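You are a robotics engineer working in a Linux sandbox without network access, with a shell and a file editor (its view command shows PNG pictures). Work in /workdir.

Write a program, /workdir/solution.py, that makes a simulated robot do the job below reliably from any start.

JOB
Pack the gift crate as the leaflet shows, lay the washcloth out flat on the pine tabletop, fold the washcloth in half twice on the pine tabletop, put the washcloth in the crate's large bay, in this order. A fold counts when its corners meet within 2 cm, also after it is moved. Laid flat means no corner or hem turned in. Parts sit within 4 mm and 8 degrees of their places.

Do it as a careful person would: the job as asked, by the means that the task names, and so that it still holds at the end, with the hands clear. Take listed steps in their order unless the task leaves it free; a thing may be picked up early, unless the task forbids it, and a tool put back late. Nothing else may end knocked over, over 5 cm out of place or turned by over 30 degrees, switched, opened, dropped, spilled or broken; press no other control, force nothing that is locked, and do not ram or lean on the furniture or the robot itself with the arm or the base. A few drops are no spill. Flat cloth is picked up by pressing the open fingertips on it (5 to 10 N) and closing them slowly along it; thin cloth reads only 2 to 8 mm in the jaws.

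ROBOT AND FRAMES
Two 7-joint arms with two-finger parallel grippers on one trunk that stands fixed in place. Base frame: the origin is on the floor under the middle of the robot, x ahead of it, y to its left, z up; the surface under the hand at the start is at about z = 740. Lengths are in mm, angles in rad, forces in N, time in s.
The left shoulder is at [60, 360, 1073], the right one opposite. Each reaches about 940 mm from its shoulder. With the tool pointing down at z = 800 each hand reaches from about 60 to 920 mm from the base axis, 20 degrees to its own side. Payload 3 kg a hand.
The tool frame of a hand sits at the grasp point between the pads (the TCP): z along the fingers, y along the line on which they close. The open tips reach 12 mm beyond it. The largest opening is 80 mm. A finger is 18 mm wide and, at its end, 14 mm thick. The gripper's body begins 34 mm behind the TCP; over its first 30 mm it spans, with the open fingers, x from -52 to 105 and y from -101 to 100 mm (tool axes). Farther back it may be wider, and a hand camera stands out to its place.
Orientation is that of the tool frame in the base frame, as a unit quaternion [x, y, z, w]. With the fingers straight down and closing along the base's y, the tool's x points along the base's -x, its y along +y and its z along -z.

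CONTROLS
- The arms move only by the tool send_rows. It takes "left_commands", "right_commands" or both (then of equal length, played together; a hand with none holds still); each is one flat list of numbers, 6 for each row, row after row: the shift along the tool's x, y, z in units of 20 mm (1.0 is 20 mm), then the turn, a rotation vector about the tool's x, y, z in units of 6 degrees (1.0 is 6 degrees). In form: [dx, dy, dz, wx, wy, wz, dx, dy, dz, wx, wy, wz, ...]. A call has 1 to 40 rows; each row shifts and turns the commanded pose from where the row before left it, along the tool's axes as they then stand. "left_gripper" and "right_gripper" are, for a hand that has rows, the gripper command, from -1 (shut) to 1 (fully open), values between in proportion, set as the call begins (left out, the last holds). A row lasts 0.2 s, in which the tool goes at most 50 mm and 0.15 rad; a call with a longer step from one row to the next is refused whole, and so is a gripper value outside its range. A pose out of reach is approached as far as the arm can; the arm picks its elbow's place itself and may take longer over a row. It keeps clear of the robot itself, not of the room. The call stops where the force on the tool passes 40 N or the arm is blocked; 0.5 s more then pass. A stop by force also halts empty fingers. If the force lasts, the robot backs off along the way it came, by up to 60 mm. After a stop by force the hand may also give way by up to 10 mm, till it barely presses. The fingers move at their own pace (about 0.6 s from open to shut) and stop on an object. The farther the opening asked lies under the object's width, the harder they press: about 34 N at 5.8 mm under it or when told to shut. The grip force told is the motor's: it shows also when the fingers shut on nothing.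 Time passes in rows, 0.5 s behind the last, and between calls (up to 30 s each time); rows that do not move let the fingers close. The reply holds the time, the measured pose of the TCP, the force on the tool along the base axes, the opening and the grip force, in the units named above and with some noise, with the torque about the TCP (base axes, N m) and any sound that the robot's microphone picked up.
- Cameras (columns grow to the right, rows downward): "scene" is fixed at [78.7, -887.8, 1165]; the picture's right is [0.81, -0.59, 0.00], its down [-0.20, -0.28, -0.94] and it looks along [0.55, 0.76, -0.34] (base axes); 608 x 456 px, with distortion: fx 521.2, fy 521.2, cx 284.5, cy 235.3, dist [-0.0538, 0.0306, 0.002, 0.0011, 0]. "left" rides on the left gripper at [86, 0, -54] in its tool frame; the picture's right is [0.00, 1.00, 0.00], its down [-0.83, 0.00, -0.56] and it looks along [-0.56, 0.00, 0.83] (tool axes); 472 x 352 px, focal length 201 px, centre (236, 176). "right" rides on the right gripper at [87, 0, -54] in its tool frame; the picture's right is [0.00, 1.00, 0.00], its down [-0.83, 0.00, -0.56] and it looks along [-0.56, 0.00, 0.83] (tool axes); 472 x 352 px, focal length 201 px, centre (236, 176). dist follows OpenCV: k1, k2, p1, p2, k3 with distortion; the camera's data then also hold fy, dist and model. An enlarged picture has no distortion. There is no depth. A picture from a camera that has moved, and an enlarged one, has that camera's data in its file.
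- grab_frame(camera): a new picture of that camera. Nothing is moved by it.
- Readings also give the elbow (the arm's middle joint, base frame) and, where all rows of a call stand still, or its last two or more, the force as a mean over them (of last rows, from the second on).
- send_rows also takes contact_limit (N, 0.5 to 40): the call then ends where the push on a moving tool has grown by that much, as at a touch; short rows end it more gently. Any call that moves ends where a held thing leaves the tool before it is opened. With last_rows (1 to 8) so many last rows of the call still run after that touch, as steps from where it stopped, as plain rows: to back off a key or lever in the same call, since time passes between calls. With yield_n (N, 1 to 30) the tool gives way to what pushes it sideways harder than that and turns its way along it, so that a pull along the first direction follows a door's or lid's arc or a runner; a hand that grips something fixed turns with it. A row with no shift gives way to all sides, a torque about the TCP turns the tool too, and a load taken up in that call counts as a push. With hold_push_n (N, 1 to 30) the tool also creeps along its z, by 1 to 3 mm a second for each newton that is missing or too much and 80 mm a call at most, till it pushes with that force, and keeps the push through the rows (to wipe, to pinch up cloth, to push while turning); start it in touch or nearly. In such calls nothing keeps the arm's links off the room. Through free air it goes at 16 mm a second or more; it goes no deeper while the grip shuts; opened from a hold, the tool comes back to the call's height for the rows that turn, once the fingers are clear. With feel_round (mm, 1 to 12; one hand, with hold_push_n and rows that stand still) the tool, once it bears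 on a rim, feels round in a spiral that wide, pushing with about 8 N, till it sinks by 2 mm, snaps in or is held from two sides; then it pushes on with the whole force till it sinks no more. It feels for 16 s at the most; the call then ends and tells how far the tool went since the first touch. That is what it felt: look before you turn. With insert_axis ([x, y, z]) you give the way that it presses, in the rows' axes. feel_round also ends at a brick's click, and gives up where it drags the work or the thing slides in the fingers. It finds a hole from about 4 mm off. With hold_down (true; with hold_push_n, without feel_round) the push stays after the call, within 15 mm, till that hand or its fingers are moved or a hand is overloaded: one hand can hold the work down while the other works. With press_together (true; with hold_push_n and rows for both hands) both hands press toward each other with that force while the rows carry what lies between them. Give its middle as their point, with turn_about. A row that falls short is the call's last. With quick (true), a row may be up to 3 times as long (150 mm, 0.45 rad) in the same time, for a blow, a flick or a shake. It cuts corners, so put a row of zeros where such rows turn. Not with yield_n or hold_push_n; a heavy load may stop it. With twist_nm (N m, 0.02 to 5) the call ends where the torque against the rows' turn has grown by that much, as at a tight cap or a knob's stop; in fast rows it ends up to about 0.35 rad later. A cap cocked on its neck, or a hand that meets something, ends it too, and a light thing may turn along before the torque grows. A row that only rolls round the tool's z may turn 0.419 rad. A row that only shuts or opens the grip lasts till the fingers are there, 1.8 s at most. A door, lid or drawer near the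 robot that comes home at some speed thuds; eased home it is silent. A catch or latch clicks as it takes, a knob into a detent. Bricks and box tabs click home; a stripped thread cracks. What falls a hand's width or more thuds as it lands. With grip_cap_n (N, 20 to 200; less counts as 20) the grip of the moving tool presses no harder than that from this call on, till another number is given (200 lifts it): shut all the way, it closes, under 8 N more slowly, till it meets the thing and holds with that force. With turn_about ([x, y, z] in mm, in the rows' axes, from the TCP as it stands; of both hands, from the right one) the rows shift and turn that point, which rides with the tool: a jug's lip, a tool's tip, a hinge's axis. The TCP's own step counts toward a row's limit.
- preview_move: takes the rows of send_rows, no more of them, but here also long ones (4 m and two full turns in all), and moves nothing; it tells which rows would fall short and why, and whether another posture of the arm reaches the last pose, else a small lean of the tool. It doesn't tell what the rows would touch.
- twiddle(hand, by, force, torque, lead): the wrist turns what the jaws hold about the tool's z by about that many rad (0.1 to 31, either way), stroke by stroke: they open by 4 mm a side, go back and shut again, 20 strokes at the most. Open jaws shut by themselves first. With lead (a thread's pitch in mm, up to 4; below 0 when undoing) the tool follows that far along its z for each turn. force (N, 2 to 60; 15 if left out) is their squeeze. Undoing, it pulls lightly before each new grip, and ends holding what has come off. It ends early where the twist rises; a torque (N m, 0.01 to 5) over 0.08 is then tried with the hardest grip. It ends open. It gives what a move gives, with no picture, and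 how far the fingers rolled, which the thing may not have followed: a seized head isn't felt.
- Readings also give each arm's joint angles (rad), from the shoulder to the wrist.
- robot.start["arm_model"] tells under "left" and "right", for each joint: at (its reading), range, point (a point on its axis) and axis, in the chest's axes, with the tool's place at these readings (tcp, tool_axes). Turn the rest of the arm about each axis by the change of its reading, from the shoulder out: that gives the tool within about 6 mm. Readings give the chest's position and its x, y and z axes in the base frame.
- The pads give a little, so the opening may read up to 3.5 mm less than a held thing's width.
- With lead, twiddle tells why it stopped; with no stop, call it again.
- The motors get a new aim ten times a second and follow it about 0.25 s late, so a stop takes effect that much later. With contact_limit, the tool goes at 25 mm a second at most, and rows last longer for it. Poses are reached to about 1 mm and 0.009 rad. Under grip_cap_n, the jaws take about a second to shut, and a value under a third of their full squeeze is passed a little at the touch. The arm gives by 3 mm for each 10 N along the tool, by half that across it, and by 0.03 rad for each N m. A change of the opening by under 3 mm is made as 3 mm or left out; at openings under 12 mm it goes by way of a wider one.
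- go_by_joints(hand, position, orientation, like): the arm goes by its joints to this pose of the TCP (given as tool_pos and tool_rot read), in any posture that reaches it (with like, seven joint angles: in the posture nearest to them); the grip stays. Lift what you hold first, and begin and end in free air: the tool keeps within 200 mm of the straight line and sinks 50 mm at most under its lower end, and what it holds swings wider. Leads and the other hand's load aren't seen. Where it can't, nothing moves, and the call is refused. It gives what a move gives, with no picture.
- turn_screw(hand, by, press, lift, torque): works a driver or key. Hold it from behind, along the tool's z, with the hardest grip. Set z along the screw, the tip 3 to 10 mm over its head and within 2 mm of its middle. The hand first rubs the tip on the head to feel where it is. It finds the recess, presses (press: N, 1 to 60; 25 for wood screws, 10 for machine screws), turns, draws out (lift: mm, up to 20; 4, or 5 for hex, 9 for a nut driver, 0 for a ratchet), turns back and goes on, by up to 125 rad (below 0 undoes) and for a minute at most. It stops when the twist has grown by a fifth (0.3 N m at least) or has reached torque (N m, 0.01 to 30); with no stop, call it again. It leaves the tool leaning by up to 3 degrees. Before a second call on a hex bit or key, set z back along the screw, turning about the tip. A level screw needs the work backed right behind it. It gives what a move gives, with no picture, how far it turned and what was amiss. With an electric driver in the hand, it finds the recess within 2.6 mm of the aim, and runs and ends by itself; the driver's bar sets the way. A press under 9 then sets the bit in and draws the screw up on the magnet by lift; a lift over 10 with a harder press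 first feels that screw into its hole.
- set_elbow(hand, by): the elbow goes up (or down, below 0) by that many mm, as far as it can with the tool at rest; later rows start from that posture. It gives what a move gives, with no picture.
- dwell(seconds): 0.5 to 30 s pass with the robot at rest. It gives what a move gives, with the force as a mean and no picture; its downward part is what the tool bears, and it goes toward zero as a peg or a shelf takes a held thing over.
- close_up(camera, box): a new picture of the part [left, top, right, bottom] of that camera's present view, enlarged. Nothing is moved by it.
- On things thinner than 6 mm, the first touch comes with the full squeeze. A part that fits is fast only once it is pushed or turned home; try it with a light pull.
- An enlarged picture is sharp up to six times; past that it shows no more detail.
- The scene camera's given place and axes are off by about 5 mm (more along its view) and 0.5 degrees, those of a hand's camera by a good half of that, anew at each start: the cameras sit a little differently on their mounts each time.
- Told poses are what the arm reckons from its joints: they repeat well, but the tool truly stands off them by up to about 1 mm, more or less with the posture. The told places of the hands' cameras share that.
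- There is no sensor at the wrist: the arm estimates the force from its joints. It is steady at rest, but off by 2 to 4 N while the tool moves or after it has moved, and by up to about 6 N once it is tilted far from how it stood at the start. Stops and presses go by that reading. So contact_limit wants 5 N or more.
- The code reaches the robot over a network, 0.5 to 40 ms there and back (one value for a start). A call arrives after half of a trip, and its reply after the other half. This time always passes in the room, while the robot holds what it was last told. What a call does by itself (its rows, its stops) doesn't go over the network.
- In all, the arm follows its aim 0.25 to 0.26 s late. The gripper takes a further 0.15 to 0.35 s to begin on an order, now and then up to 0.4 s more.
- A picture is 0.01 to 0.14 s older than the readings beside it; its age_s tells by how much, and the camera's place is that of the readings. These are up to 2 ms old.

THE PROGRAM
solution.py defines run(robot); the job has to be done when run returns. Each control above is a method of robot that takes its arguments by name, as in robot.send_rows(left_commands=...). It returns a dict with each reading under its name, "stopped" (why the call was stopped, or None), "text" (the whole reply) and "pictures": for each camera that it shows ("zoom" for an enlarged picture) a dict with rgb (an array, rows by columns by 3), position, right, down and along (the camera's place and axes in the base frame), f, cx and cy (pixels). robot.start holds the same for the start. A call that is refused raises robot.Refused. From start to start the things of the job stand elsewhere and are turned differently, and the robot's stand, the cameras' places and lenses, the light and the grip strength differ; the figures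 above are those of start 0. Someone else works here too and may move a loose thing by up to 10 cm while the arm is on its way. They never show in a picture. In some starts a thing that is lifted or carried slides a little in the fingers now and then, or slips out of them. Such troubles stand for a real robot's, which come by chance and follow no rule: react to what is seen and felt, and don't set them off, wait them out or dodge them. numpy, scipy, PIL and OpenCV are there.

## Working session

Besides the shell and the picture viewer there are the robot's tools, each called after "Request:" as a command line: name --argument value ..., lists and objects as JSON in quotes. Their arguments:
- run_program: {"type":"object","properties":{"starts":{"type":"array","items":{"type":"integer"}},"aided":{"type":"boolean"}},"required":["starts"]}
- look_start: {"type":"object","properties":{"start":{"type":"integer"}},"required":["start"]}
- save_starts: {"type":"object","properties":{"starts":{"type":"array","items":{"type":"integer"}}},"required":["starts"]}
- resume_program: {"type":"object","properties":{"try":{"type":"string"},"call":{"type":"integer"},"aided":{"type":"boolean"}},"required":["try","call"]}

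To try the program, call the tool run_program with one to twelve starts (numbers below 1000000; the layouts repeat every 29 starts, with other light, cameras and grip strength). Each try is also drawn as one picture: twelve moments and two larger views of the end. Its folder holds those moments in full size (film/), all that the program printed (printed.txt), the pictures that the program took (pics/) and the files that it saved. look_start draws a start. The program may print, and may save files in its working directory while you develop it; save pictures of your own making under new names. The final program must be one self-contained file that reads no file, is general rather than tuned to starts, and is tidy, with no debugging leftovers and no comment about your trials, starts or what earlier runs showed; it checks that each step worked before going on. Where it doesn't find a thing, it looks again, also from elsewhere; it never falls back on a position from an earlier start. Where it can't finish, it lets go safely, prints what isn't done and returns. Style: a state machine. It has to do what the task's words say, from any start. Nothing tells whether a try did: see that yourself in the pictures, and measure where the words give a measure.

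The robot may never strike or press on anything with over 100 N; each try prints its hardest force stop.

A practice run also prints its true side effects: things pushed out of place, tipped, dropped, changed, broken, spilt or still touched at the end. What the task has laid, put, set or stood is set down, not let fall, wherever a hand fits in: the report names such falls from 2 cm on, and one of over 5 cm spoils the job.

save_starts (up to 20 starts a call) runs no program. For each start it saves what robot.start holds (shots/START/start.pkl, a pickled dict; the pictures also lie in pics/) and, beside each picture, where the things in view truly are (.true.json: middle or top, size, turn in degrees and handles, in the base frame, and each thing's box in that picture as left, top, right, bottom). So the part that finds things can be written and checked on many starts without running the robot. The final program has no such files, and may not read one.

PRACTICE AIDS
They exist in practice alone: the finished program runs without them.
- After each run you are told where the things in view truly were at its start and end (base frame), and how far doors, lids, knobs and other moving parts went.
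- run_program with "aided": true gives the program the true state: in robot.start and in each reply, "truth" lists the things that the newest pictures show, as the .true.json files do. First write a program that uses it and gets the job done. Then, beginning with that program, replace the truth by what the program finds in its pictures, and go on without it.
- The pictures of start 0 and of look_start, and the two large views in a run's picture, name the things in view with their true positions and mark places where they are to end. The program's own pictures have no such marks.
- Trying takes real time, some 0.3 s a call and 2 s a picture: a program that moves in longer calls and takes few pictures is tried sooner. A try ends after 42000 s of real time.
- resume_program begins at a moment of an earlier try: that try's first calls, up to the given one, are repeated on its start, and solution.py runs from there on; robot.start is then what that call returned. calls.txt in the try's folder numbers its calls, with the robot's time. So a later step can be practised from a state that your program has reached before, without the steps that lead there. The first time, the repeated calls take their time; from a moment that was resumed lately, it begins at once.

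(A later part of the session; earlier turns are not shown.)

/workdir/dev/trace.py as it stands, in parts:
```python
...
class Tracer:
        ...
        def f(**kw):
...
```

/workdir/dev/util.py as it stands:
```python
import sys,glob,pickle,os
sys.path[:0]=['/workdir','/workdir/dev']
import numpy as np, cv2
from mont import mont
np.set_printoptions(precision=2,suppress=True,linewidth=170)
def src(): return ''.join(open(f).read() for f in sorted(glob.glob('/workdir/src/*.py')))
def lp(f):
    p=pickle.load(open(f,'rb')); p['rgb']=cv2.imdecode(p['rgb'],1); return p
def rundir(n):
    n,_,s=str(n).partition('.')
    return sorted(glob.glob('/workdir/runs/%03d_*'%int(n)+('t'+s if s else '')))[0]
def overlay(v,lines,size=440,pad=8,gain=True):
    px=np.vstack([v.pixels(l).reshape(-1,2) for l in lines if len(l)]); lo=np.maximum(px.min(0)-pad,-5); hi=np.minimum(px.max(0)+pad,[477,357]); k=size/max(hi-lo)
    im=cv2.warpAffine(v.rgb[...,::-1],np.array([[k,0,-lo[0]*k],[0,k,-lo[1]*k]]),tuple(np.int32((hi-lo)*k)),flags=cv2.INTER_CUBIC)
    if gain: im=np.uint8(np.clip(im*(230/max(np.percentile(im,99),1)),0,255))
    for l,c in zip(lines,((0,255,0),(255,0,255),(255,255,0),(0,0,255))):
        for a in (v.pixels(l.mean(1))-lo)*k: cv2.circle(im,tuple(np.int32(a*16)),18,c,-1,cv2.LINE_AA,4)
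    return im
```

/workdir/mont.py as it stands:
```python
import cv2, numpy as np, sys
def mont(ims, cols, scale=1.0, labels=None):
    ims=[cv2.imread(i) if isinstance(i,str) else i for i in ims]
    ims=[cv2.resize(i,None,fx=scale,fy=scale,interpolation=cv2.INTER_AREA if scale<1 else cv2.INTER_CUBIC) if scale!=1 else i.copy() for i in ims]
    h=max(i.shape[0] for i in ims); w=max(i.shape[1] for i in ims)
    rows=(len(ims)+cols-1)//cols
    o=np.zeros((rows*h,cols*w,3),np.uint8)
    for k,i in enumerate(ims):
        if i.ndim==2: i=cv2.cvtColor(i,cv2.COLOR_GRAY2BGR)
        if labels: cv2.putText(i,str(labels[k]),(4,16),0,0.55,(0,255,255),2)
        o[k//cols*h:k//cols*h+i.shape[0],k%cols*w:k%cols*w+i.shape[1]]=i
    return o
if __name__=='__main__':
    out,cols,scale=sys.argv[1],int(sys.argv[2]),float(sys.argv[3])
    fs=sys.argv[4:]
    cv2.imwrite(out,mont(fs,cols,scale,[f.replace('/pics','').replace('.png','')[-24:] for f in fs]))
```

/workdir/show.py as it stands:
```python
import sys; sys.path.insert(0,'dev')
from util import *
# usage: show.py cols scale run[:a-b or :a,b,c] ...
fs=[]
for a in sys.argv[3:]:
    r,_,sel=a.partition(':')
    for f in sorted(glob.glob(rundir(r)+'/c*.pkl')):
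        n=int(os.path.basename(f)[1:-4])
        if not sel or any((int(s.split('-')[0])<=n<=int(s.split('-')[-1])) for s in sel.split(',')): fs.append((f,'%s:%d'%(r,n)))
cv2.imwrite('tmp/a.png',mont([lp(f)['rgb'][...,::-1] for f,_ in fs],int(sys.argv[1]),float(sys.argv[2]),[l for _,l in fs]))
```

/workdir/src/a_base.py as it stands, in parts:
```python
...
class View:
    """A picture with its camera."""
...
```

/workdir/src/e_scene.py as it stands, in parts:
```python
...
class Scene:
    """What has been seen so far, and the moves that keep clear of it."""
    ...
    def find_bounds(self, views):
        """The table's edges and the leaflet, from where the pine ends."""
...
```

Request:
run_program --starts '[0,1,2,14,15,25]' --aided true

```text
start 0: the program ran to its end; ended at 217 s after 173 calls; force stops 0; side effects: none; picture: runs/011_start0/film.png
truly, at the start (base frame, mm): crate divider middle [552.0, -238.0, 771.0], turned -4.0 degrees; bubble bath bottle middle [559.0, -401.0, 782.0], turned -49.0 degrees; lip balm middle [371.0, -346.0, 769.0], turned 141.0 degrees; guest soap middle [638.0, -341.0, 760.0], turned -145.0 degrees; gift ball middle [451.0, -398.0, 765.0], turned 143.0 degrees; gift ball middle [539.0, -325.0, 765.0], turned 0.0 degrees; gift ball middle [400.0, -239.0, 765.0], turned -77.0 degrees; washcloth middle [616.0, 261.0, 759.0], its own corners [[591.0, 371.0, 743.0], [555.0, 265.0, 743.0], [688.0, 100.0, 743.0], [717.0, 313.0, 744.0]], 35% lying open; pine tabletop top [648.0, -10.0, 740.0], turned -90.0 degrees; crate's large bay top [492.0, -75.0, 745.0], turned -90.0 degrees; pine gift crate middle [556.0, -75.0, 760.0], turned -90.0 degrees; divider rest middle [552.0, -238.0, 749.0],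 turned -94.0 degrees; leaflet middle [832.0, -200.0, 873.0], turned -90.0 degrees; light switch rocker middle [934.0, -380.0, 1193.0], turned to 7.0 degrees (shut -7.0, open 7.0)
truly, at the end (base frame, mm): crate divider middle [588.0, -75.0, 772.0], turned -90.0 degrees; bubble bath bottle middle [685.0, -9.0, 806.0], turned -49.0 degrees; lip balm middle [685.0, -59.0, 793.0], turned 141.0 degrees; guest soap middle [683.0, -127.0, 784.0], turned 90.0 degrees; gift ball middle [624.0, -11.0, 789.0], turned -172.0 degrees; gift ball middle [623.0, -75.0, 789.0], turned 15.0 degrees; gift ball middle [624.0, -139.0, 789.0], turned -73.0 degrees; washcloth middle [616.0, 261.0, 759.0], its own corners [[591.0, 371.0, 743.0], [555.0, 265.0, 743.0], [688.0, 100.0, 743.0], [717.0, 313.0, 744.0]], 35% lying open; pine tabletop top [648.0, -10.0, 740.0], turned -90.0 degrees; crate's large bay top [492.0, -75.0, 745.0], turned -90.0 degrees; pine gift crate middle [556.0, -75.0, 760.0], turned -90.0 degrees; leaflet middle [832.0, -200.0, 873.0], turned -90.0 degrees; divider rest middle [553.0, -237.0, 749.0], turned -94.0 degrees
truly, parts that move: light switch rocker turns from -7 (shut) to 7 (open) degrees: 7 at the start, 7 to 7 on the way, 7 at the end
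TH pink ball (0.0, 0.0) 24.0
  #169 t209.2 R[1] [625.7,-10.2,796.1] y224.6 l[7.0,7.1] F[-1.2,0.8,0.9] g53.0 
  #170 t210.5 R[4] [625.2,-10.5,843.9] y224.6 l[6.9,6.8] F[-0.5,0.7,0.7] g53.0 
  #171 close_up {'camera': 'right', 'box': [121, 93, 341, 292]}
  #172 t216.8 R[28] [694.1,-51.8,965.5] y25.9 l[-13.2,-6.5] F[-2.6,1.4,0.5] g80.1 
  #173 close_up {'camera': 'right', 'box': [127, 1, 345, 207]}

start 1: the program ran to its end; ended at 76 s after 44 calls; force stops 0; side effects: none; picture: runs/011_start1/film.png
truly, at the start (base frame, mm): crate divider middle [414.0, -280.0, 771.0], turned -5.0 degrees; bubble bath bottle middle [516.0, -386.0, 782.0], turned 3.0 degrees; lip balm middle [576.0, -344.0, 769.0], turned 27.0 degrees; guest soap middle [610.0, -295.0, 760.0], turned -12.0 degrees; gift ball middle [362.0, -450.0, 765.0], turned -147.0 degrees; gift ball middle [578.0, -425.0, 765.0], turned -75.0 degrees; gift ball middle [360.0, -369.0, 765.0], turned -42.0 degrees; washcloth middle [561.0, 172.0, 758.0], its own corners [[558.0, 283.0, 743.0], [501.0, 186.0, 743.0], [591.0, 1.0, 743.0], [675.0, 207.0, 744.0]], 37% lying open; pine tabletop top [598.0, -60.0, 740.0], turned -90.0 degrees; crate's large bay top [442.0, -125.0, 745.0], turned -90.0 degrees; light switch rocker middle [884.0, -430.0, 1193.0], turned to 7.0 degrees (shut -7.0, open 7.0); leaflet middle [782.0, -250.0, 873.0], turned -90.0 degrees; divider rest middle [414.0, -280.0, 749.0], turned -95.0 degrees; pine gift crate middle [506.0, -125.0, 760.0], turned -90.0 degrees
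truly, at the end (base frame, mm): crate divider middle [414.0, -280.0, 771.0], turned -5.0 degrees; bubble bath bottle middle [516.0, -386.0, 782.0], turned 3.0 degrees; lip balm middle [576.0, -344.0, 769.0], turned 27.0 degrees; guest soap middle [610.0, -295.0, 760.0], turned -12.0 degrees; gift ball middle [362.0, -450.0, 765.0], turned -147.0 degrees; gift ball middle [578.0, -425.0, 765.0], turned -75.0 degrees; gift ball middle [360.0, -369.0, 765.0], turned -42.0 degrees; washcloth middle [561.0, 172.0, 758.0], its own corners [[558.0, 283.0, 743.0], [501.0, 186.0, 743.0], [591.0, 1.0, 743.0], [675.0, 207.0, 744.0]], 37% lying open; pine tabletop top [598.0, -60.0, 740.0], turned -90.0 degrees; crate's large bay top [442.0, -125.0, 745.0], turned -90.0 degrees; pine gift crate middle [506.0, -125.0, 760.0], turned -90.0 degrees; leaflet middle [782.0, -250.0, 873.0], turned -90.0 degrees; divider rest middle [414.0, -280.0, 749.0], turned -95.0 degrees
truly, parts that move: light switch rocker turns from -7 (shut) to 7 (open) degrees: 7 at the start, 7 to 7 on the way, 7 at the end
 d [ 1.54 -0.63 -0.  ] q0.41 [20, 78]
      FIT [ 578.96 -424.88   -0.  ] d [-0.05  0.85 -0.  ] q0.76 [36, 36]
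      FIT [ 362.41 -369.1     0.  ] d [1.4  0.63 0.  ] q0.62 [36, 36]
      FIT [ 364.08 -449.85    0.  ] d [ 1.07 -0.12  0.  ] q0.61 [36, 36]
  #43 t76.3 R[10] [645.9,-103.4,963.7] y23.6 l[-13.9,-6.0] F[-1.0,-0.2,2.6] g80.0 
  #44 close_up {'camera': 'right', 'box': [132, 4, 351, 207]}

start 2: the program ran to its end; ended at 24 s after 18 calls; force stops 0; side effects: none; picture: runs/011_start2/film.png
truly, at the start (base frame, mm): crate divider middle [647.0, -170.0, 771.0], turned 1.0 degrees; bubble bath bottle middle [792.0, -260.0, 782.0], turned 146.0 degrees; lip balm middle [718.0, -333.0, 769.0], turned 89.0 degrees; guest soap middle [709.0, -268.0, 760.0], turned 25.0 degrees; gift ball middle [494.0, -235.0, 765.0], turned -117.0 degrees; gift ball middle [583.0, -364.0, 765.0], turned -78.0 degrees; gift ball middle [509.0, -315.0, 765.0], turned 4.0 degrees; washcloth middle [645.0, 304.0, 759.0], its own corners [[634.0, 399.0, 743.0], [580.0, 305.0, 743.0], [721.0, 145.0, 743.0], [745.0, 359.0, 746.0]], 37% lying open; pine tabletop top [748.0, 40.0, 740.0], turned -90.0 degrees; crate's large bay top [592.0, -25.0, 745.0], turned -90.0 degrees; divider rest middle [647.0, -170.0, 749.0], turned -89.0 degrees; pine gift crate middle [656.0, -25.0, 760.0], turned -90.0 degrees; leaflet middle [932.0, -150.0, 873.0], turned -90.0 degrees
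truly, at the end (base frame, mm): crate divider middle [647.0, -170.0, 771.0], turned 1.0 degrees; bubble bath bottle middle [792.0, -260.0, 782.0], turned 146.0 degrees; lip balm middle [718.0, -333.0, 769.0], turned 89.0 degrees; guest soap middle [709.0, -268.0, 760.0], turned 25.0 degrees; gift ball middle [494.0, -235.0, 765.0], turned -117.0 degrees; gift ball middle [583.0, -364.0, 765.0], turned -78.0 degrees; gift ball middle [509.0, -315.0, 765.0], turned 4.0 degrees; washcloth middle [645.0, 304.0, 759.0], its own corners [[634.0, 399.0, 743.0], [580.0, 305.0, 743.0], [721.0, 145.0, 743.0], [745.0, 359.0, 746.0]], 37% lying open; pine tabletop top [748.0, 40.0, 740.0], turned -90.0 degrees; crate's large bay top [592.0, -25.0, 745.0], turned -90.0 degrees; divider rest middle [647.0, -170.0, 749.0], turned -89.0 degrees; pine gift crate middle [656.0, -25.0, 760.0], turned -90.0 degrees; leaflet middle [932.0, -150.0, 873.0], turned -90.0 degrees
truly, parts that move: light switch rocker turns from -7 (shut) to 7 (open) degrees: 7 at the start, 7 to 7 on the way, 7 at the end
2.32 -0.   -0.    0.  ] q0.99 [235, 235, 235, 216, 216]
  #15 t22.3 R[17] [698.6,-224.7,1029.5] y88.2 l[-0.4,-15.3] F[0.2,1.9,0.1] g80.1 
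  #16 close_up {'camera': 'right', 'box': [108, 0, 455, 211]}
  #17 t23.6 R[4] [566.2,-225.7,1030.1] y90.1 l[-0.2,-14.9] F[0.5,0.4,0.8] g80.1 
  #18 close_up {'camera': 'right', 'box': [7, 7, 353, 209]}
TROUBLE an edge of the table or the leaflet does not show

start 14: the program ran to its end; ended at 27 s after 18 calls; force stops 0; side effects: none; picture: runs/011_start14/film.png
truly, at the start (base frame, mm): crate divider middle [693.0, -186.0, 771.0], turned 0.0 degrees; bubble bath bottle middle [716.0, -275.0, 782.0], turned 66.0 degrees; lip balm middle [571.0, -158.0, 769.0], turned 84.0 degrees; guest soap middle [849.0, -340.0, 760.0], turned 101.0 degrees; gift ball middle [638.0, -289.0, 765.0], turned -86.0 degrees; gift ball middle [827.0, -249.0, 765.0], turned 129.0 degrees; gift ball middle [559.0, -255.0, 765.0], turned -77.0 degrees; washcloth middle [726.0, 301.0, 759.0], its own corners [[738.0, 395.0, 743.0], [663.0, 314.0, 743.0], [757.0, 129.0, 743.0], [835.0, 338.0, 744.0]], 38% lying open; pine tabletop top [798.0, 40.0, 740.0], turned -90.0 degrees; crate's large bay top [642.0, -25.0, 745.0], turned -90.0 degrees
truly, at the end (base frame, mm): crate divider middle [693.0, -186.0, 771.0], turned 0.0 degrees; bubble bath bottle middle [716.0, -275.0, 782.0], turned 66.0 degrees; lip balm middle [571.0, -158.0, 769.0], turned 84.0 degrees; guest soap middle [849.0, -340.0, 760.0], turned 101.0 degrees; gift ball middle [638.0, -289.0, 765.0], turned -86.0 degrees; gift ball middle [827.0, -249.0, 765.0], turned 129.0 degrees; gift ball middle [559.0, -255.0, 765.0], turned -77.0 degrees; washcloth middle [726.0, 301.0, 759.0], its own corners [[738.0, 395.0, 743.0], [663.0, 314.0, 743.0], [757.0, 129.0, 743.0], [835.0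, 338.0, 744.0]], 38% lying open; crate's large bay top [642.0, -25.0, 745.0], turned -90.0 degrees; divider rest middle [693.0, -186.0, 749.0], turned -90.0 degrees; pine gift crate middle [706.0, -25.0, 760.0], turned -90.0 degrees; leaflet middle [982.0, -150.0, 873.0], turned -90.0 degrees
truly, parts that move: light switch rocker turns from -7 (shut) to 7 (open) degrees: 7 at the start, 7 to 7 on the way, 7 at the end
-0.   -0.   -0.  ] q0.99 [266, 235, 235, 216, 216]
  #15 t25.8 R[17] [749.1,-226.9,1029.7] y87.4 l[-0.6,-14.9] F[-1.2,0.7,-0.4] g80.0 
  #16 close_up {'camera': 'right', 'box': [111, 0, 454, 211]}
  #17 t27.2 R[4] [617.8,-225.3,1029.8] y89.3 l[-0.2,-15.0] F[-0.1,-0.6,0.6] g80.0 
  #18 close_up {'camera': 'right', 'box': [14, 7, 354, 208]}
TROUBLE an edge of the table or the leaflet does not show

start 15: the program ran to its end; ended at 25 s after 18 calls; force stops 0; side effects: none; picture: runs/011_start15/film.png
truly, at the start (base frame, mm): crate divider middle [701.0, -72.0, 771.0], turned -6.0 degrees; bubble bath bottle middle [739.0, -204.0, 782.0], turned 50.0 degrees; lip balm middle [652.0, -136.0, 769.0], turned -178.0 degrees; guest soap middle [831.0, -220.0, 760.0], turned 45.0 degrees; gift ball middle [540.0, -236.0, 765.0], turned -83.0 degrees; gift ball middle [660.0, -220.0, 765.0], turned -6.0 degrees; gift ball middle [823.0, -139.0, 765.0], turned -85.0 degrees; washcloth middle [686.0, 403.0, 759.0], its own corners [[700.0, 491.0, 743.0], [626.0, 417.0, 743.0], [715.0, 228.0, 743.0], [791.0, 433.0, 744.0]], 37% lying open; pine tabletop top [798.0, 140.0, 740.0], turned -90.0 degrees; crate's large bay top [641.0, 75.0, 745.0], turned -90.0 degrees; divider rest middle [701.0, -72.0, 749.0], turned -96.0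 degrees; pine gift crate middle [706.0, 75.0, 760.0], turned -90.0 degrees; leaflet middle [982.0, -50.0, 873.0], turned -90.0 degrees
truly, at the end (base frame, mm): crate divider middle [701.0, -72.0, 771.0], turned -6.0 degrees; bubble bath bottle middle [739.0, -204.0, 782.0], turned 50.0 degrees; lip balm middle [652.0, -136.0, 769.0], turned -178.0 degrees; guest soap middle [831.0, -220.0, 760.0], turned 45.0 degrees; gift ball middle [540.0, -236.0, 765.0], turned -83.0 degrees; gift ball middle [660.0, -220.0, 765.0], turned -6.0 degrees; gift ball middle [823.0, -139.0, 765.0], turned -85.0 degrees; washcloth middle [686.0, 403.0, 759.0], its own corners [[700.0, 491.0, 743.0], [626.0, 417.0, 743.0], [715.0, 228.0, 743.0], [791.0, 433.0, 744.0]], 37% lying open; pine tabletop top [798.0, 140.0, 740.0], turned -90.0 degrees; crate's large bay top [641.0, 75.0, 745.0], turned -90.0 degrees; divider rest middle [701.0, -72.0, 749.0], turned -96.0 degrees; pine gift crate middle [706.0, 75.0, 760.0], turned -90.0 degrees; leaflet middle [982.0, -50.0, 873.0], turned -90.0 degrees
truly, parts that move: light switch rocker turns from -7 (shut) to 7 (open) degrees: 7 at the start, 7 to 7 on the way, 7 at the end
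.77 -0.   -0.    0.  ] q0.99 [266, 235, 235, 233, 216]
  #15 t23.8 R[16] [742.7,-125.3,1030.3] y95.5 l[1.4,-14.9] F[0.2,-0.6,0.0] g79.9 
  #16 close_up {'camera': 'right', 'box': [115, 0, 453, 219]}
  #17 t25.1 R[4] [610.2,-127.0,1030.0] y99.1 l[2.2,-15.3] F[0.9,-1.5,0.8] g79.9 
  #18 close_up {'camera': 'right', 'box': [14, 0, 360, 219]}
TROUBLE an edge of the table or the leaflet does not show

start 25: the program ran to its end; ended at 25 s after 18 calls; force stops 0; side effects: none; picture: runs/011_start25/film.png
truly, at the start (base frame, mm): crate divider middle [707.0, -83.0, 771.0], turned 7.0 degrees; bubble bath bottle middle [780.0, -170.0, 782.0], turned 39.0 degrees; lip balm middle [724.0, -251.0, 769.0], turned -149.0 degrees; guest soap middle [528.0, -244.0, 760.0], turned -17.0 degrees; gift ball middle [632.0, -190.0, 765.0], turned 36.0 degrees; gift ball middle [714.0, -165.0, 765.0], turned -172.0 degrees; gift ball middle [522.0, -101.0, 765.0], turned 149.0 degrees; washcloth middle [696.0, 398.0, 757.0], its own corners [[725.0, 491.0, 743.0], [634.0, 425.0, 743.0], [693.0, 222.0, 743.0], [820.0, 410.0, 743.0]], 41% lying open; pine tabletop top [798.0, 140.0, 740.0], turned -90.0 degrees; crate's large bay top [641.0, 75.0, 745.0], turned -90.0 degrees; divider rest middle [707.0, -83.0, 749.0], turned -83.0 degrees; pine gift crate middle [706.0, 75.0, 760.0], turned -90.0 degrees
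truly, at the end (base frame, mm): crate divider middle [707.0, -83.0, 771.0], turned 7.0 degrees; bubble bath bottle middle [780.0, -170.0, 782.0], turned 39.0 degrees; lip balm middle [724.0, -251.0, 769.0], turned -149.0 degrees; guest soap middle [528.0, -244.0, 760.0], turned -17.0 degrees; gift ball middle [632.0, -190.0, 765.0], turned 36.0 degrees; gift ball middle [714.0, -165.0, 765.0], turned -172.0 degrees; gift ball middle [522.0, -101.0, 765.0], turned 149.0 degrees; washcloth middle [696.0, 398.0, 757.0], its own corners [[725.0, 491.0, 743.0], [634.0, 425.0, 743.0], [693.0, 222.0, 743.0], [820.0, 410.0, 743.0]], 41% lying open; pine tabletop top [798.0, 140.0, 740.0], turned -90.0 degrees; crate's large bay top [641.0, 75.0, 745.0], turned -90.0 degrees; divider rest middle [707.0, -83.0, 749.0], turned -83.0 degrees; pine gift crate middle [706.0, 75.0, 760.0], turned -90.0 degrees; leaflet middle [982.0, -50.0, 873.0], turned -90.0 degrees
truly, parts that move: light switch rocker turns from -7 (shut) to 7 (open) degrees: 7 at the start, 7 to 7 on the way, 7 at the end
.23 -0.    0.    0.01] q0.99 [266, 235, 235, 233, 216]
  #15 t23.9 R[16] [741.3,-125.3,1030.5] y95.6 l[1.5,-14.9] F[1.1,-1.0,1.6] g80.0 
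  #16 close_up {'camera': 'right', 'box': [118, 0, 456, 221]}
  #17 t25.3 R[4] [608.3,-125.6,1029.8] y99.0 l[2.2,-14.9] F[1.8,-2.2,1.0] g80.0 
  #18 close_up {'camera': 'right', 'box': [14, 0, 364, 220]}
TROUBLE an edge of the table or the leaflet does not show
```

```bash
cd /workdir; grep -E "TROUBLE|BOUNDS" runs/011_start1/printed.txt | cut -c1-250;  grep -E "TROUBLE|BOUNDS|DEPTH|PLAN" runs/011_start0/printed.txt | cut -c1-200; awk '/PLAN divider/,/PLAN soap/' runs/011_start0/printed.txt | cut -c1-230
cat > dev/g9.py <<'E'
from util import *
exec(src())
_b=border
def border(p,v):
    r=_b(p,v); print('%.0f(%.2f)'%r,end=' '); return r[0],1
class FA: pass
for d in sorted(glob.glob('runs/011_*')):
    P=[lp(f) for f in sorted(glob.glob(d+'/c*.pkl'))[:9]]; S=Scene(None)
    c=[t for t in P[3]['truth'] if t['name']=='pine gift crate'][0]['centre'][:2]; S.crate.spot=np.r_[c,0,0]
    print(d,np.array(c)[[0,1,1,0,1]]+[-203,-360,490,180,85],end=' ')
    S.find_bounds([View(P[k]) for k in(0,1,7,8)]); print()
E
python3 dev/g9.py;  python3 show.py 4 0.8 11.{1,15}:3,4,16,18
```

```text
BOUNDS {'near': 295.0076157224914, 'right': -491.7337095843684, 'left': 374.2662904156316} {'foot': 687.0076157224914, 'left_end': -35.7337095843684} {'name': 'pine tabletop', 'top': [598.0, -60.0, 740.0], 'size': [850.0, 590.0], 'yaw': -90.0}
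TROUBLE the right hand was stopped on its way: out of reach
TROUBLE the right hand was stopped on its way: out of reach
TROUBLE the right hand was stopped on its way: out of reach
TROUBLE the right hand was stopped on its way: out of reach
BOUNDS {'near': 346.2885622670773, 'right': -440.8184646735523, 'left': 423.1815353264477} {'foot': 736.2885622670773, 'left_end': 5.181535326447715} {'name': 'pine tabletop', 'top': [648.0, -10.0, 74
PLAN divider right 0.0 5.0 175.92947276364447 89.96027757746486 [32.  0. 90.  5.]
DEPTH divider (0.0, 0.0) 6.2
PLAN soap right -20.0 24.0 34.88455619380562 -0.014911167948099546 [-64.5   0.    0.    5. ]
DEPTH soap (0.0, 0.0) 5.7
PLAN soap right 0.0 56.0 90.6472313322738 0.6472313322738188 [128. -52.  90.  21.]
DEPTH soap (0.0, 0.0) 23.3
PLAN lip balm right 0.0 19.4 -5.3949236189509975e-09 -0.030097867267159018 [128.  16.   0.  21.]
DEPTH lip balm (0.0, 0.0) 24.4
PLAN bottle right 0.0 34.0 135.0000000651858 134.98081250115064 [128.  66.   0.  21.]
DEPTH bottle (0.0, 0.0) 24.2
PLAN blue ball right 0.0 48.0 6.760103588021593e-11 15.138795491151456 [68.  0.  0. 21.]
DEPTH blue ball (0.0, 0.0) 24.3
PLAN green ball right 0.0 48.0 120.00000002691567 119.84112645855306 [ 68. -63.   0.  21.]
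TROUBLE the green ball is no longer where it was
PLAN green ball right 0.0 48.0 -75.00000000281099 -60.15887354144688 [ 68. -63.   0.  21.]
DEPTH green ball (0.0, 0.0) 23.9
PLAN pink ball right -10.0 48.0 180.00000000018372 224.79864066780166 [68. 63.  0. 21.]
DEPTH pink ball (0.0, 0.0) 24.0
PLAN divider right 0.0 5.0 175.92947276364447 89.96027757746486 [32.  0. 90.  5.]
  #19 t28.3 R[14] [503.3,-309.8,927.4] y176.1 l[11.5,-1.0] F[-2.1,0.4,0.7] g80.1 
  #20 close_up {'camera': 'right', 'box': [90, 0, 206, 229]}
      FIT [ 552.96 -237.28   -4.06] d [-2.73  2.45 -1.06] q0.63 [70]
  #21 t30.8 R[4] [553.7,-237.2,828.8] y175.5 l[0.3,0.1] F[-1.4,1.0,1.4] g20.8 
  #22 close_up {'camera': 'right', 'box': [181, 0, 272, 302]}
  #23 t33.1 R[9] [552.6,-237.9,791.8] y176.2 l[0.2,0.1] F[-2.4,-0.3,0.3] g20.8 contact_limit=7
  #24 t33.8 R[1] [552.8,-237.1,790.6] y176.2 l[-0.5,-0.1] F[-2.1,0.1,1.2] g20.8 
  #25 close_up {'camera': 'right', 'box': [167, 0, 285, 351]}
  #26 t35.2 R[1] [552.7,-237.2,790.6] y176.2 l[-0.5,-0.1] F[-2.1,-0.1,1.0] g4.7 grip_cap_n=30
        ~ crate divider [552, -237, 771] y-4 t0
        ~ divider rest [553, -237, 749] y-94 t0
  #27 close_up {'camera': 'right', 'box': [167, 0, 284, 351]}
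  #28 t36.1 R[2] [553.1,-236.7,813.0] y176.2 l[-0.5,-0.1] F[-0.8,-0.2,-1.4] g4.9 
        ~ crate divider [553, -237, 793] y-4 t0
  #29 t39.5 R[14] [588.6,-74.0,841.4] y90.1 l[0.2,0.0] F[-1.1,1.0,-0.2] g4.9 
        ~ crate divider [588, -75, 822] y-90 t1
        ~ leaflet [822, -10, 531] y-90 t0
  #30 close_up {'camera': 'right', 'box': [0, 0, 275, 270]}
      FIT [556.85 -74.82  -0.01] d [ 0.56 -0.    0.02] q0.92 [211]
  #31 close_up {'camera': 'right', 'box': [164, 0, 280, 352]}
  #32 t40.5 R[2] [588.8,-74.5,829.0] y89.7 l[0.2,-0.0] F[-1.5,0.6,1.0] g4.9 
        ~ crate divider [588, -75, 809] y-90 t1
  #33 t41.2 R[1] [588.9,-74.4,827.4] y90.0 l[-0.6,-0.1] F[-0.5,1.2,-0.2] g4.9 
        ~ crate divider [588, -75, 808] y-90 t1
  #34 t41.9 R[1] [588.6,-74.5,829.3] y90.0 l[0.4,-0.1] F[-0.6,1.2,-0.6] g4.9 
  #35 t42.6 R[1] [588.8,-73.4,828.2] y90.0 l[-0.1,0.2] F[0.4,0.5,0.0] g4.9 
        ~ crate divider [588, -74, 808] y-90 t0
  #36 t46.4 R[17] [589.2,-74.5,791.8] y90.0 l[-0.2,0.4] F[-1.3,-0.3,-0.4] g4.9 contact_limit=7 STOP stopped in row 16 (right hand): the force on the tool changed by as much as was asked; the commanded pose now lies on the row's li
        ~ crate divider [588, -75, 772] y-90 t0
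DEPTH divider (0.0, 0.0) 6.2
  #37 t47.8 R[1] [589.2,-74.4,791.8] y90.0 l[-0.2,-0.3] F[-1.4,0.5,0.2] g13.0 
  #38 t48.9 R[3] [588.9,-75.2,829.1] y90.0 l[-0.2,-0.3] F[-1.6,0.2,-0.6] g13.0 
  #39 close_up {'camera': 'right', 'box': [135, 0, 320, 307]}
PLAN soap right -20.0 24.0 34.88455619380562 -0.014911167948099546 [-64.5   0.    0.    5. ]
runs/011_start0 [ 353. -435.  415.  736.   10.] 348(0.73) -443(0.82) 423(0.64) 736(0.73) 7(0.92) 
runs/011_start1 [ 303. -485.  365.  686.  -40.] 292(0.57) -493(0.63) 373(0.38) 684(0.77) -37(0.54) 
runs/011_start14 [ 503. -385.  465.  886.   60.] 494(0.49) -391(0.72) 471(0.87) 882(0.81) Traceback (most recent call last):
  File "/workdir/dev/g9.py", line 11, in <module>
    S.find_bounds([View(P[k]) for k in(0,1,7,8)]); print()
    ~~~~~~~~~~~~~^^^^^^^^^^^^^^^^^^^^^^^^^^^^^^^^
  File "<string>", line 973, in find_bounds
  File "<string>", line 966, in edge
Trouble: an edge of the table or the leaflet does not show
```

View /workdir/tmp/a.png

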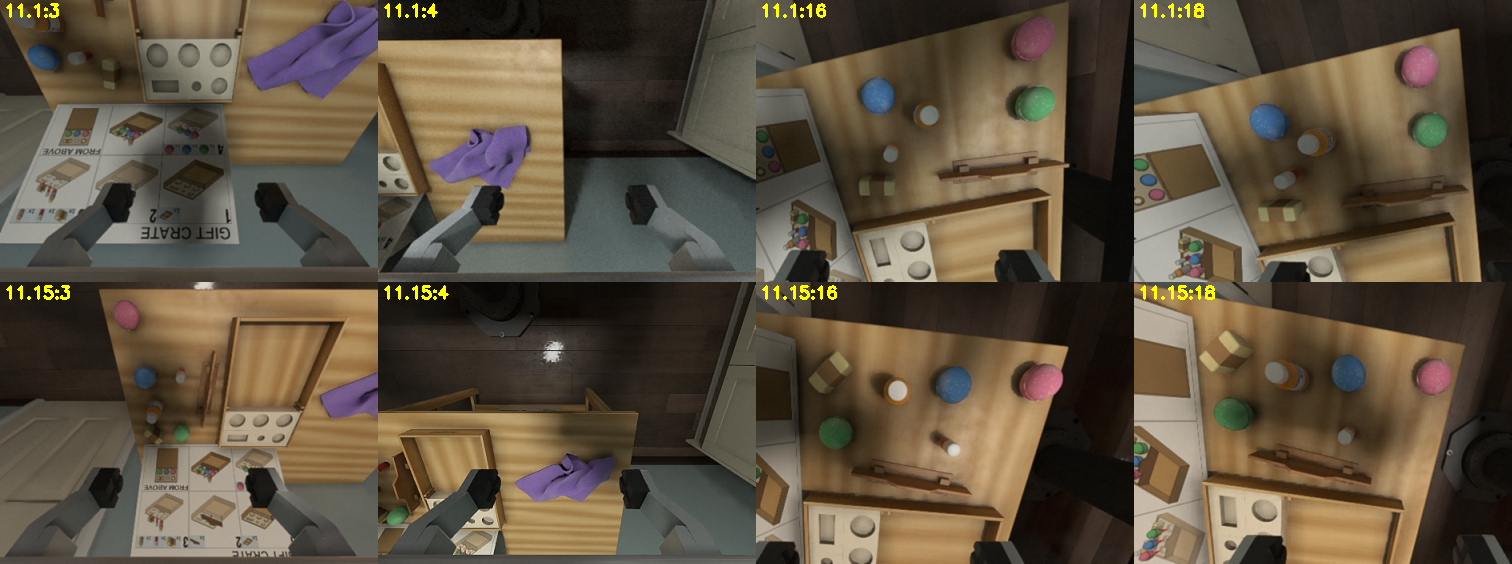

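```bash
cd /workdir && grep -m1 "STOP" runs/011_start0/printed.txt; grep -m2 TXT runs/011_start1/printed.txt; awk '/PLAN green/,/DEPTH green/' runs/011_start0/printed.txt | cut -c1-150 | head -16; grep -E "grip_cap" runs/011_start0/printed.txt | cut -c1-120;  python3 show.py 7 0.56 11.0:19-130
```

```text
  #36 t46.4 R[17] [589.2,-74.5,791.8] y90.0 l[-0.2,0.4] F[-1.3,-0.3,-0.4] g4.9 contact_limit=7 STOP stopped in row 16 (right hand): the force on the tool changed by as much as was asked; the commanded pose now lies on the row's line,as far along as the tool got TXT stopped in row 16 (right hand): the force on the tool changed by as much as was asked; the commanded pose now lies on the row's line,as far along as the tool got
  #19 t30.7 R[15] [367.5,-349.8,930.8] y172.4 l[11.6,-1.7] F[-1.2,-0.8,0.4] g80.0  TXT right hand out of reach,approached as far as the arm can: row 14 (row 14: the arm would meet the robot's body; short by 4.0 mm and 0.052 rad)
  #20 t31.4 R[1] [367.3,-349.5,929.8] y172.2 l[11.5,-1.7] F[-0.6,-1.1,2.1] g80.0  TXT right hand out of reach,approached as far as the arm can: row 1 (row 1: the arm would meet the robot's body; short by 39.0 mm and 0.0 rad)
PLAN green ball right 0.0 48.0 120.00000002691567 119.84112645855306 [ 68. -63.   0.  21.]
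  #129 t156.8 R[14] [401.5,-240.1,825.4] y120.3 l[-0.3,0.0] F[-0.8,-0.1,1.5] g64.2 
        ~ gift ball [444, -324, 765] y-89 t0
  #130 close_up {'camera': 'right', 'box': [132, 75, 347, 270]}
TROUBLE the green ball is no longer where it was
  #131 t157.8 R[2] [401.3,-239.8,889.8] y120.2 l[-0.3,-0.1] F[-1.6,1.6,-0.4] g64.2 
  #132 t160.0 R[8] [601.1,-276.2,1029.2] y84.1 l[-1.6,-15.1] F[-1.2,-1.3,0.3] g80.1 
  #133 close_up {'camera': 'right', 'box': [102, 0, 444, 215]}
  #134 t161.5 R[4] [469.1,-276.0,1030.1] y85.9 l[-1.1,-14.7] F[-2.5,2.0,0.6] g80.1 
  #135 close_up {'camera': 'right', 'box': [7, 0, 343, 216]}
      FIT [ 444.68 -323.33   -0.  ] d [ 0.39 -0.51 -0.  ] q0.67 [36, 36]
      FIT [ 451.33 -397.98    0.  ] d [-0.96  0.84  0.  ] q0.72 [36, 36]
PLAN green ball right 0.0 48.0 -75.00000000281099 -60.15887354144688 [ 68. -63.   0.  21.]
  #136 t167.7 R[22] [444.6,-323.5,822.8] y-75.0 l[-0.2,0.1] F[-0.3,1.5,0.4] g64.0 
  #137 close_up {'camera': 'right', 'box': [146, 86, 345, 268]}
      FIT [ 444.31 -322.78    0.  ] d [-1.37  4.05  0.  ] q0.72 [36]
  #26 t35.2 R[1] [552.7,-237.2,790.6] y176.2 l[-0.5,-0.1] F[-2.1,-0.1,1.0] g4.7 grip_cap_n=30
  #45 t56.4 R[1] [637.6,-341.1,774.7] y34.4 l[-16.7,-11.7] F[-1.1,0.9,0.5] g23.9 grip_cap_n=30
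  #64 t76.8 R[1] [492.1,-75.1,778.8] y91.0 l[0.3,0.3] F[-0.5,-0.5,0.8] g55.9 grip_cap_n=30
  #80 t95.4 R[1] [370.1,-345.9,785.9] y-0.1 l[0.3,-0.1] F[-2.9,-0.8,-0.2] g19.5 grip_cap_n=30
  #99 t118.8 R[1] [559.0,-401.1,794.0] y134.8 l[-0.1,0.0] F[-0.4,1.3,-0.8] g31.7 grip_cap_n=30
  #118 t142.4 R[1] [539.5,-325.7,771.4] y-0.0 l[0.0,-0.3] F[-1.3,0.4,1.3] g45.0 grip_cap_n=30
  #141 t172.7 R[1] [444.6,-322.4,771.9] y-74.9 l[-0.1,0.1] F[-1.5,-0.5,0.8] g47.1 grip_cap_n=30
  #158 t196.2 R[1] [452.3,-399.0,772.1] y180.0 l[10.2,-0.2] F[-1.5,2.1,0.4] g45.0 grip_cap_n=30
```

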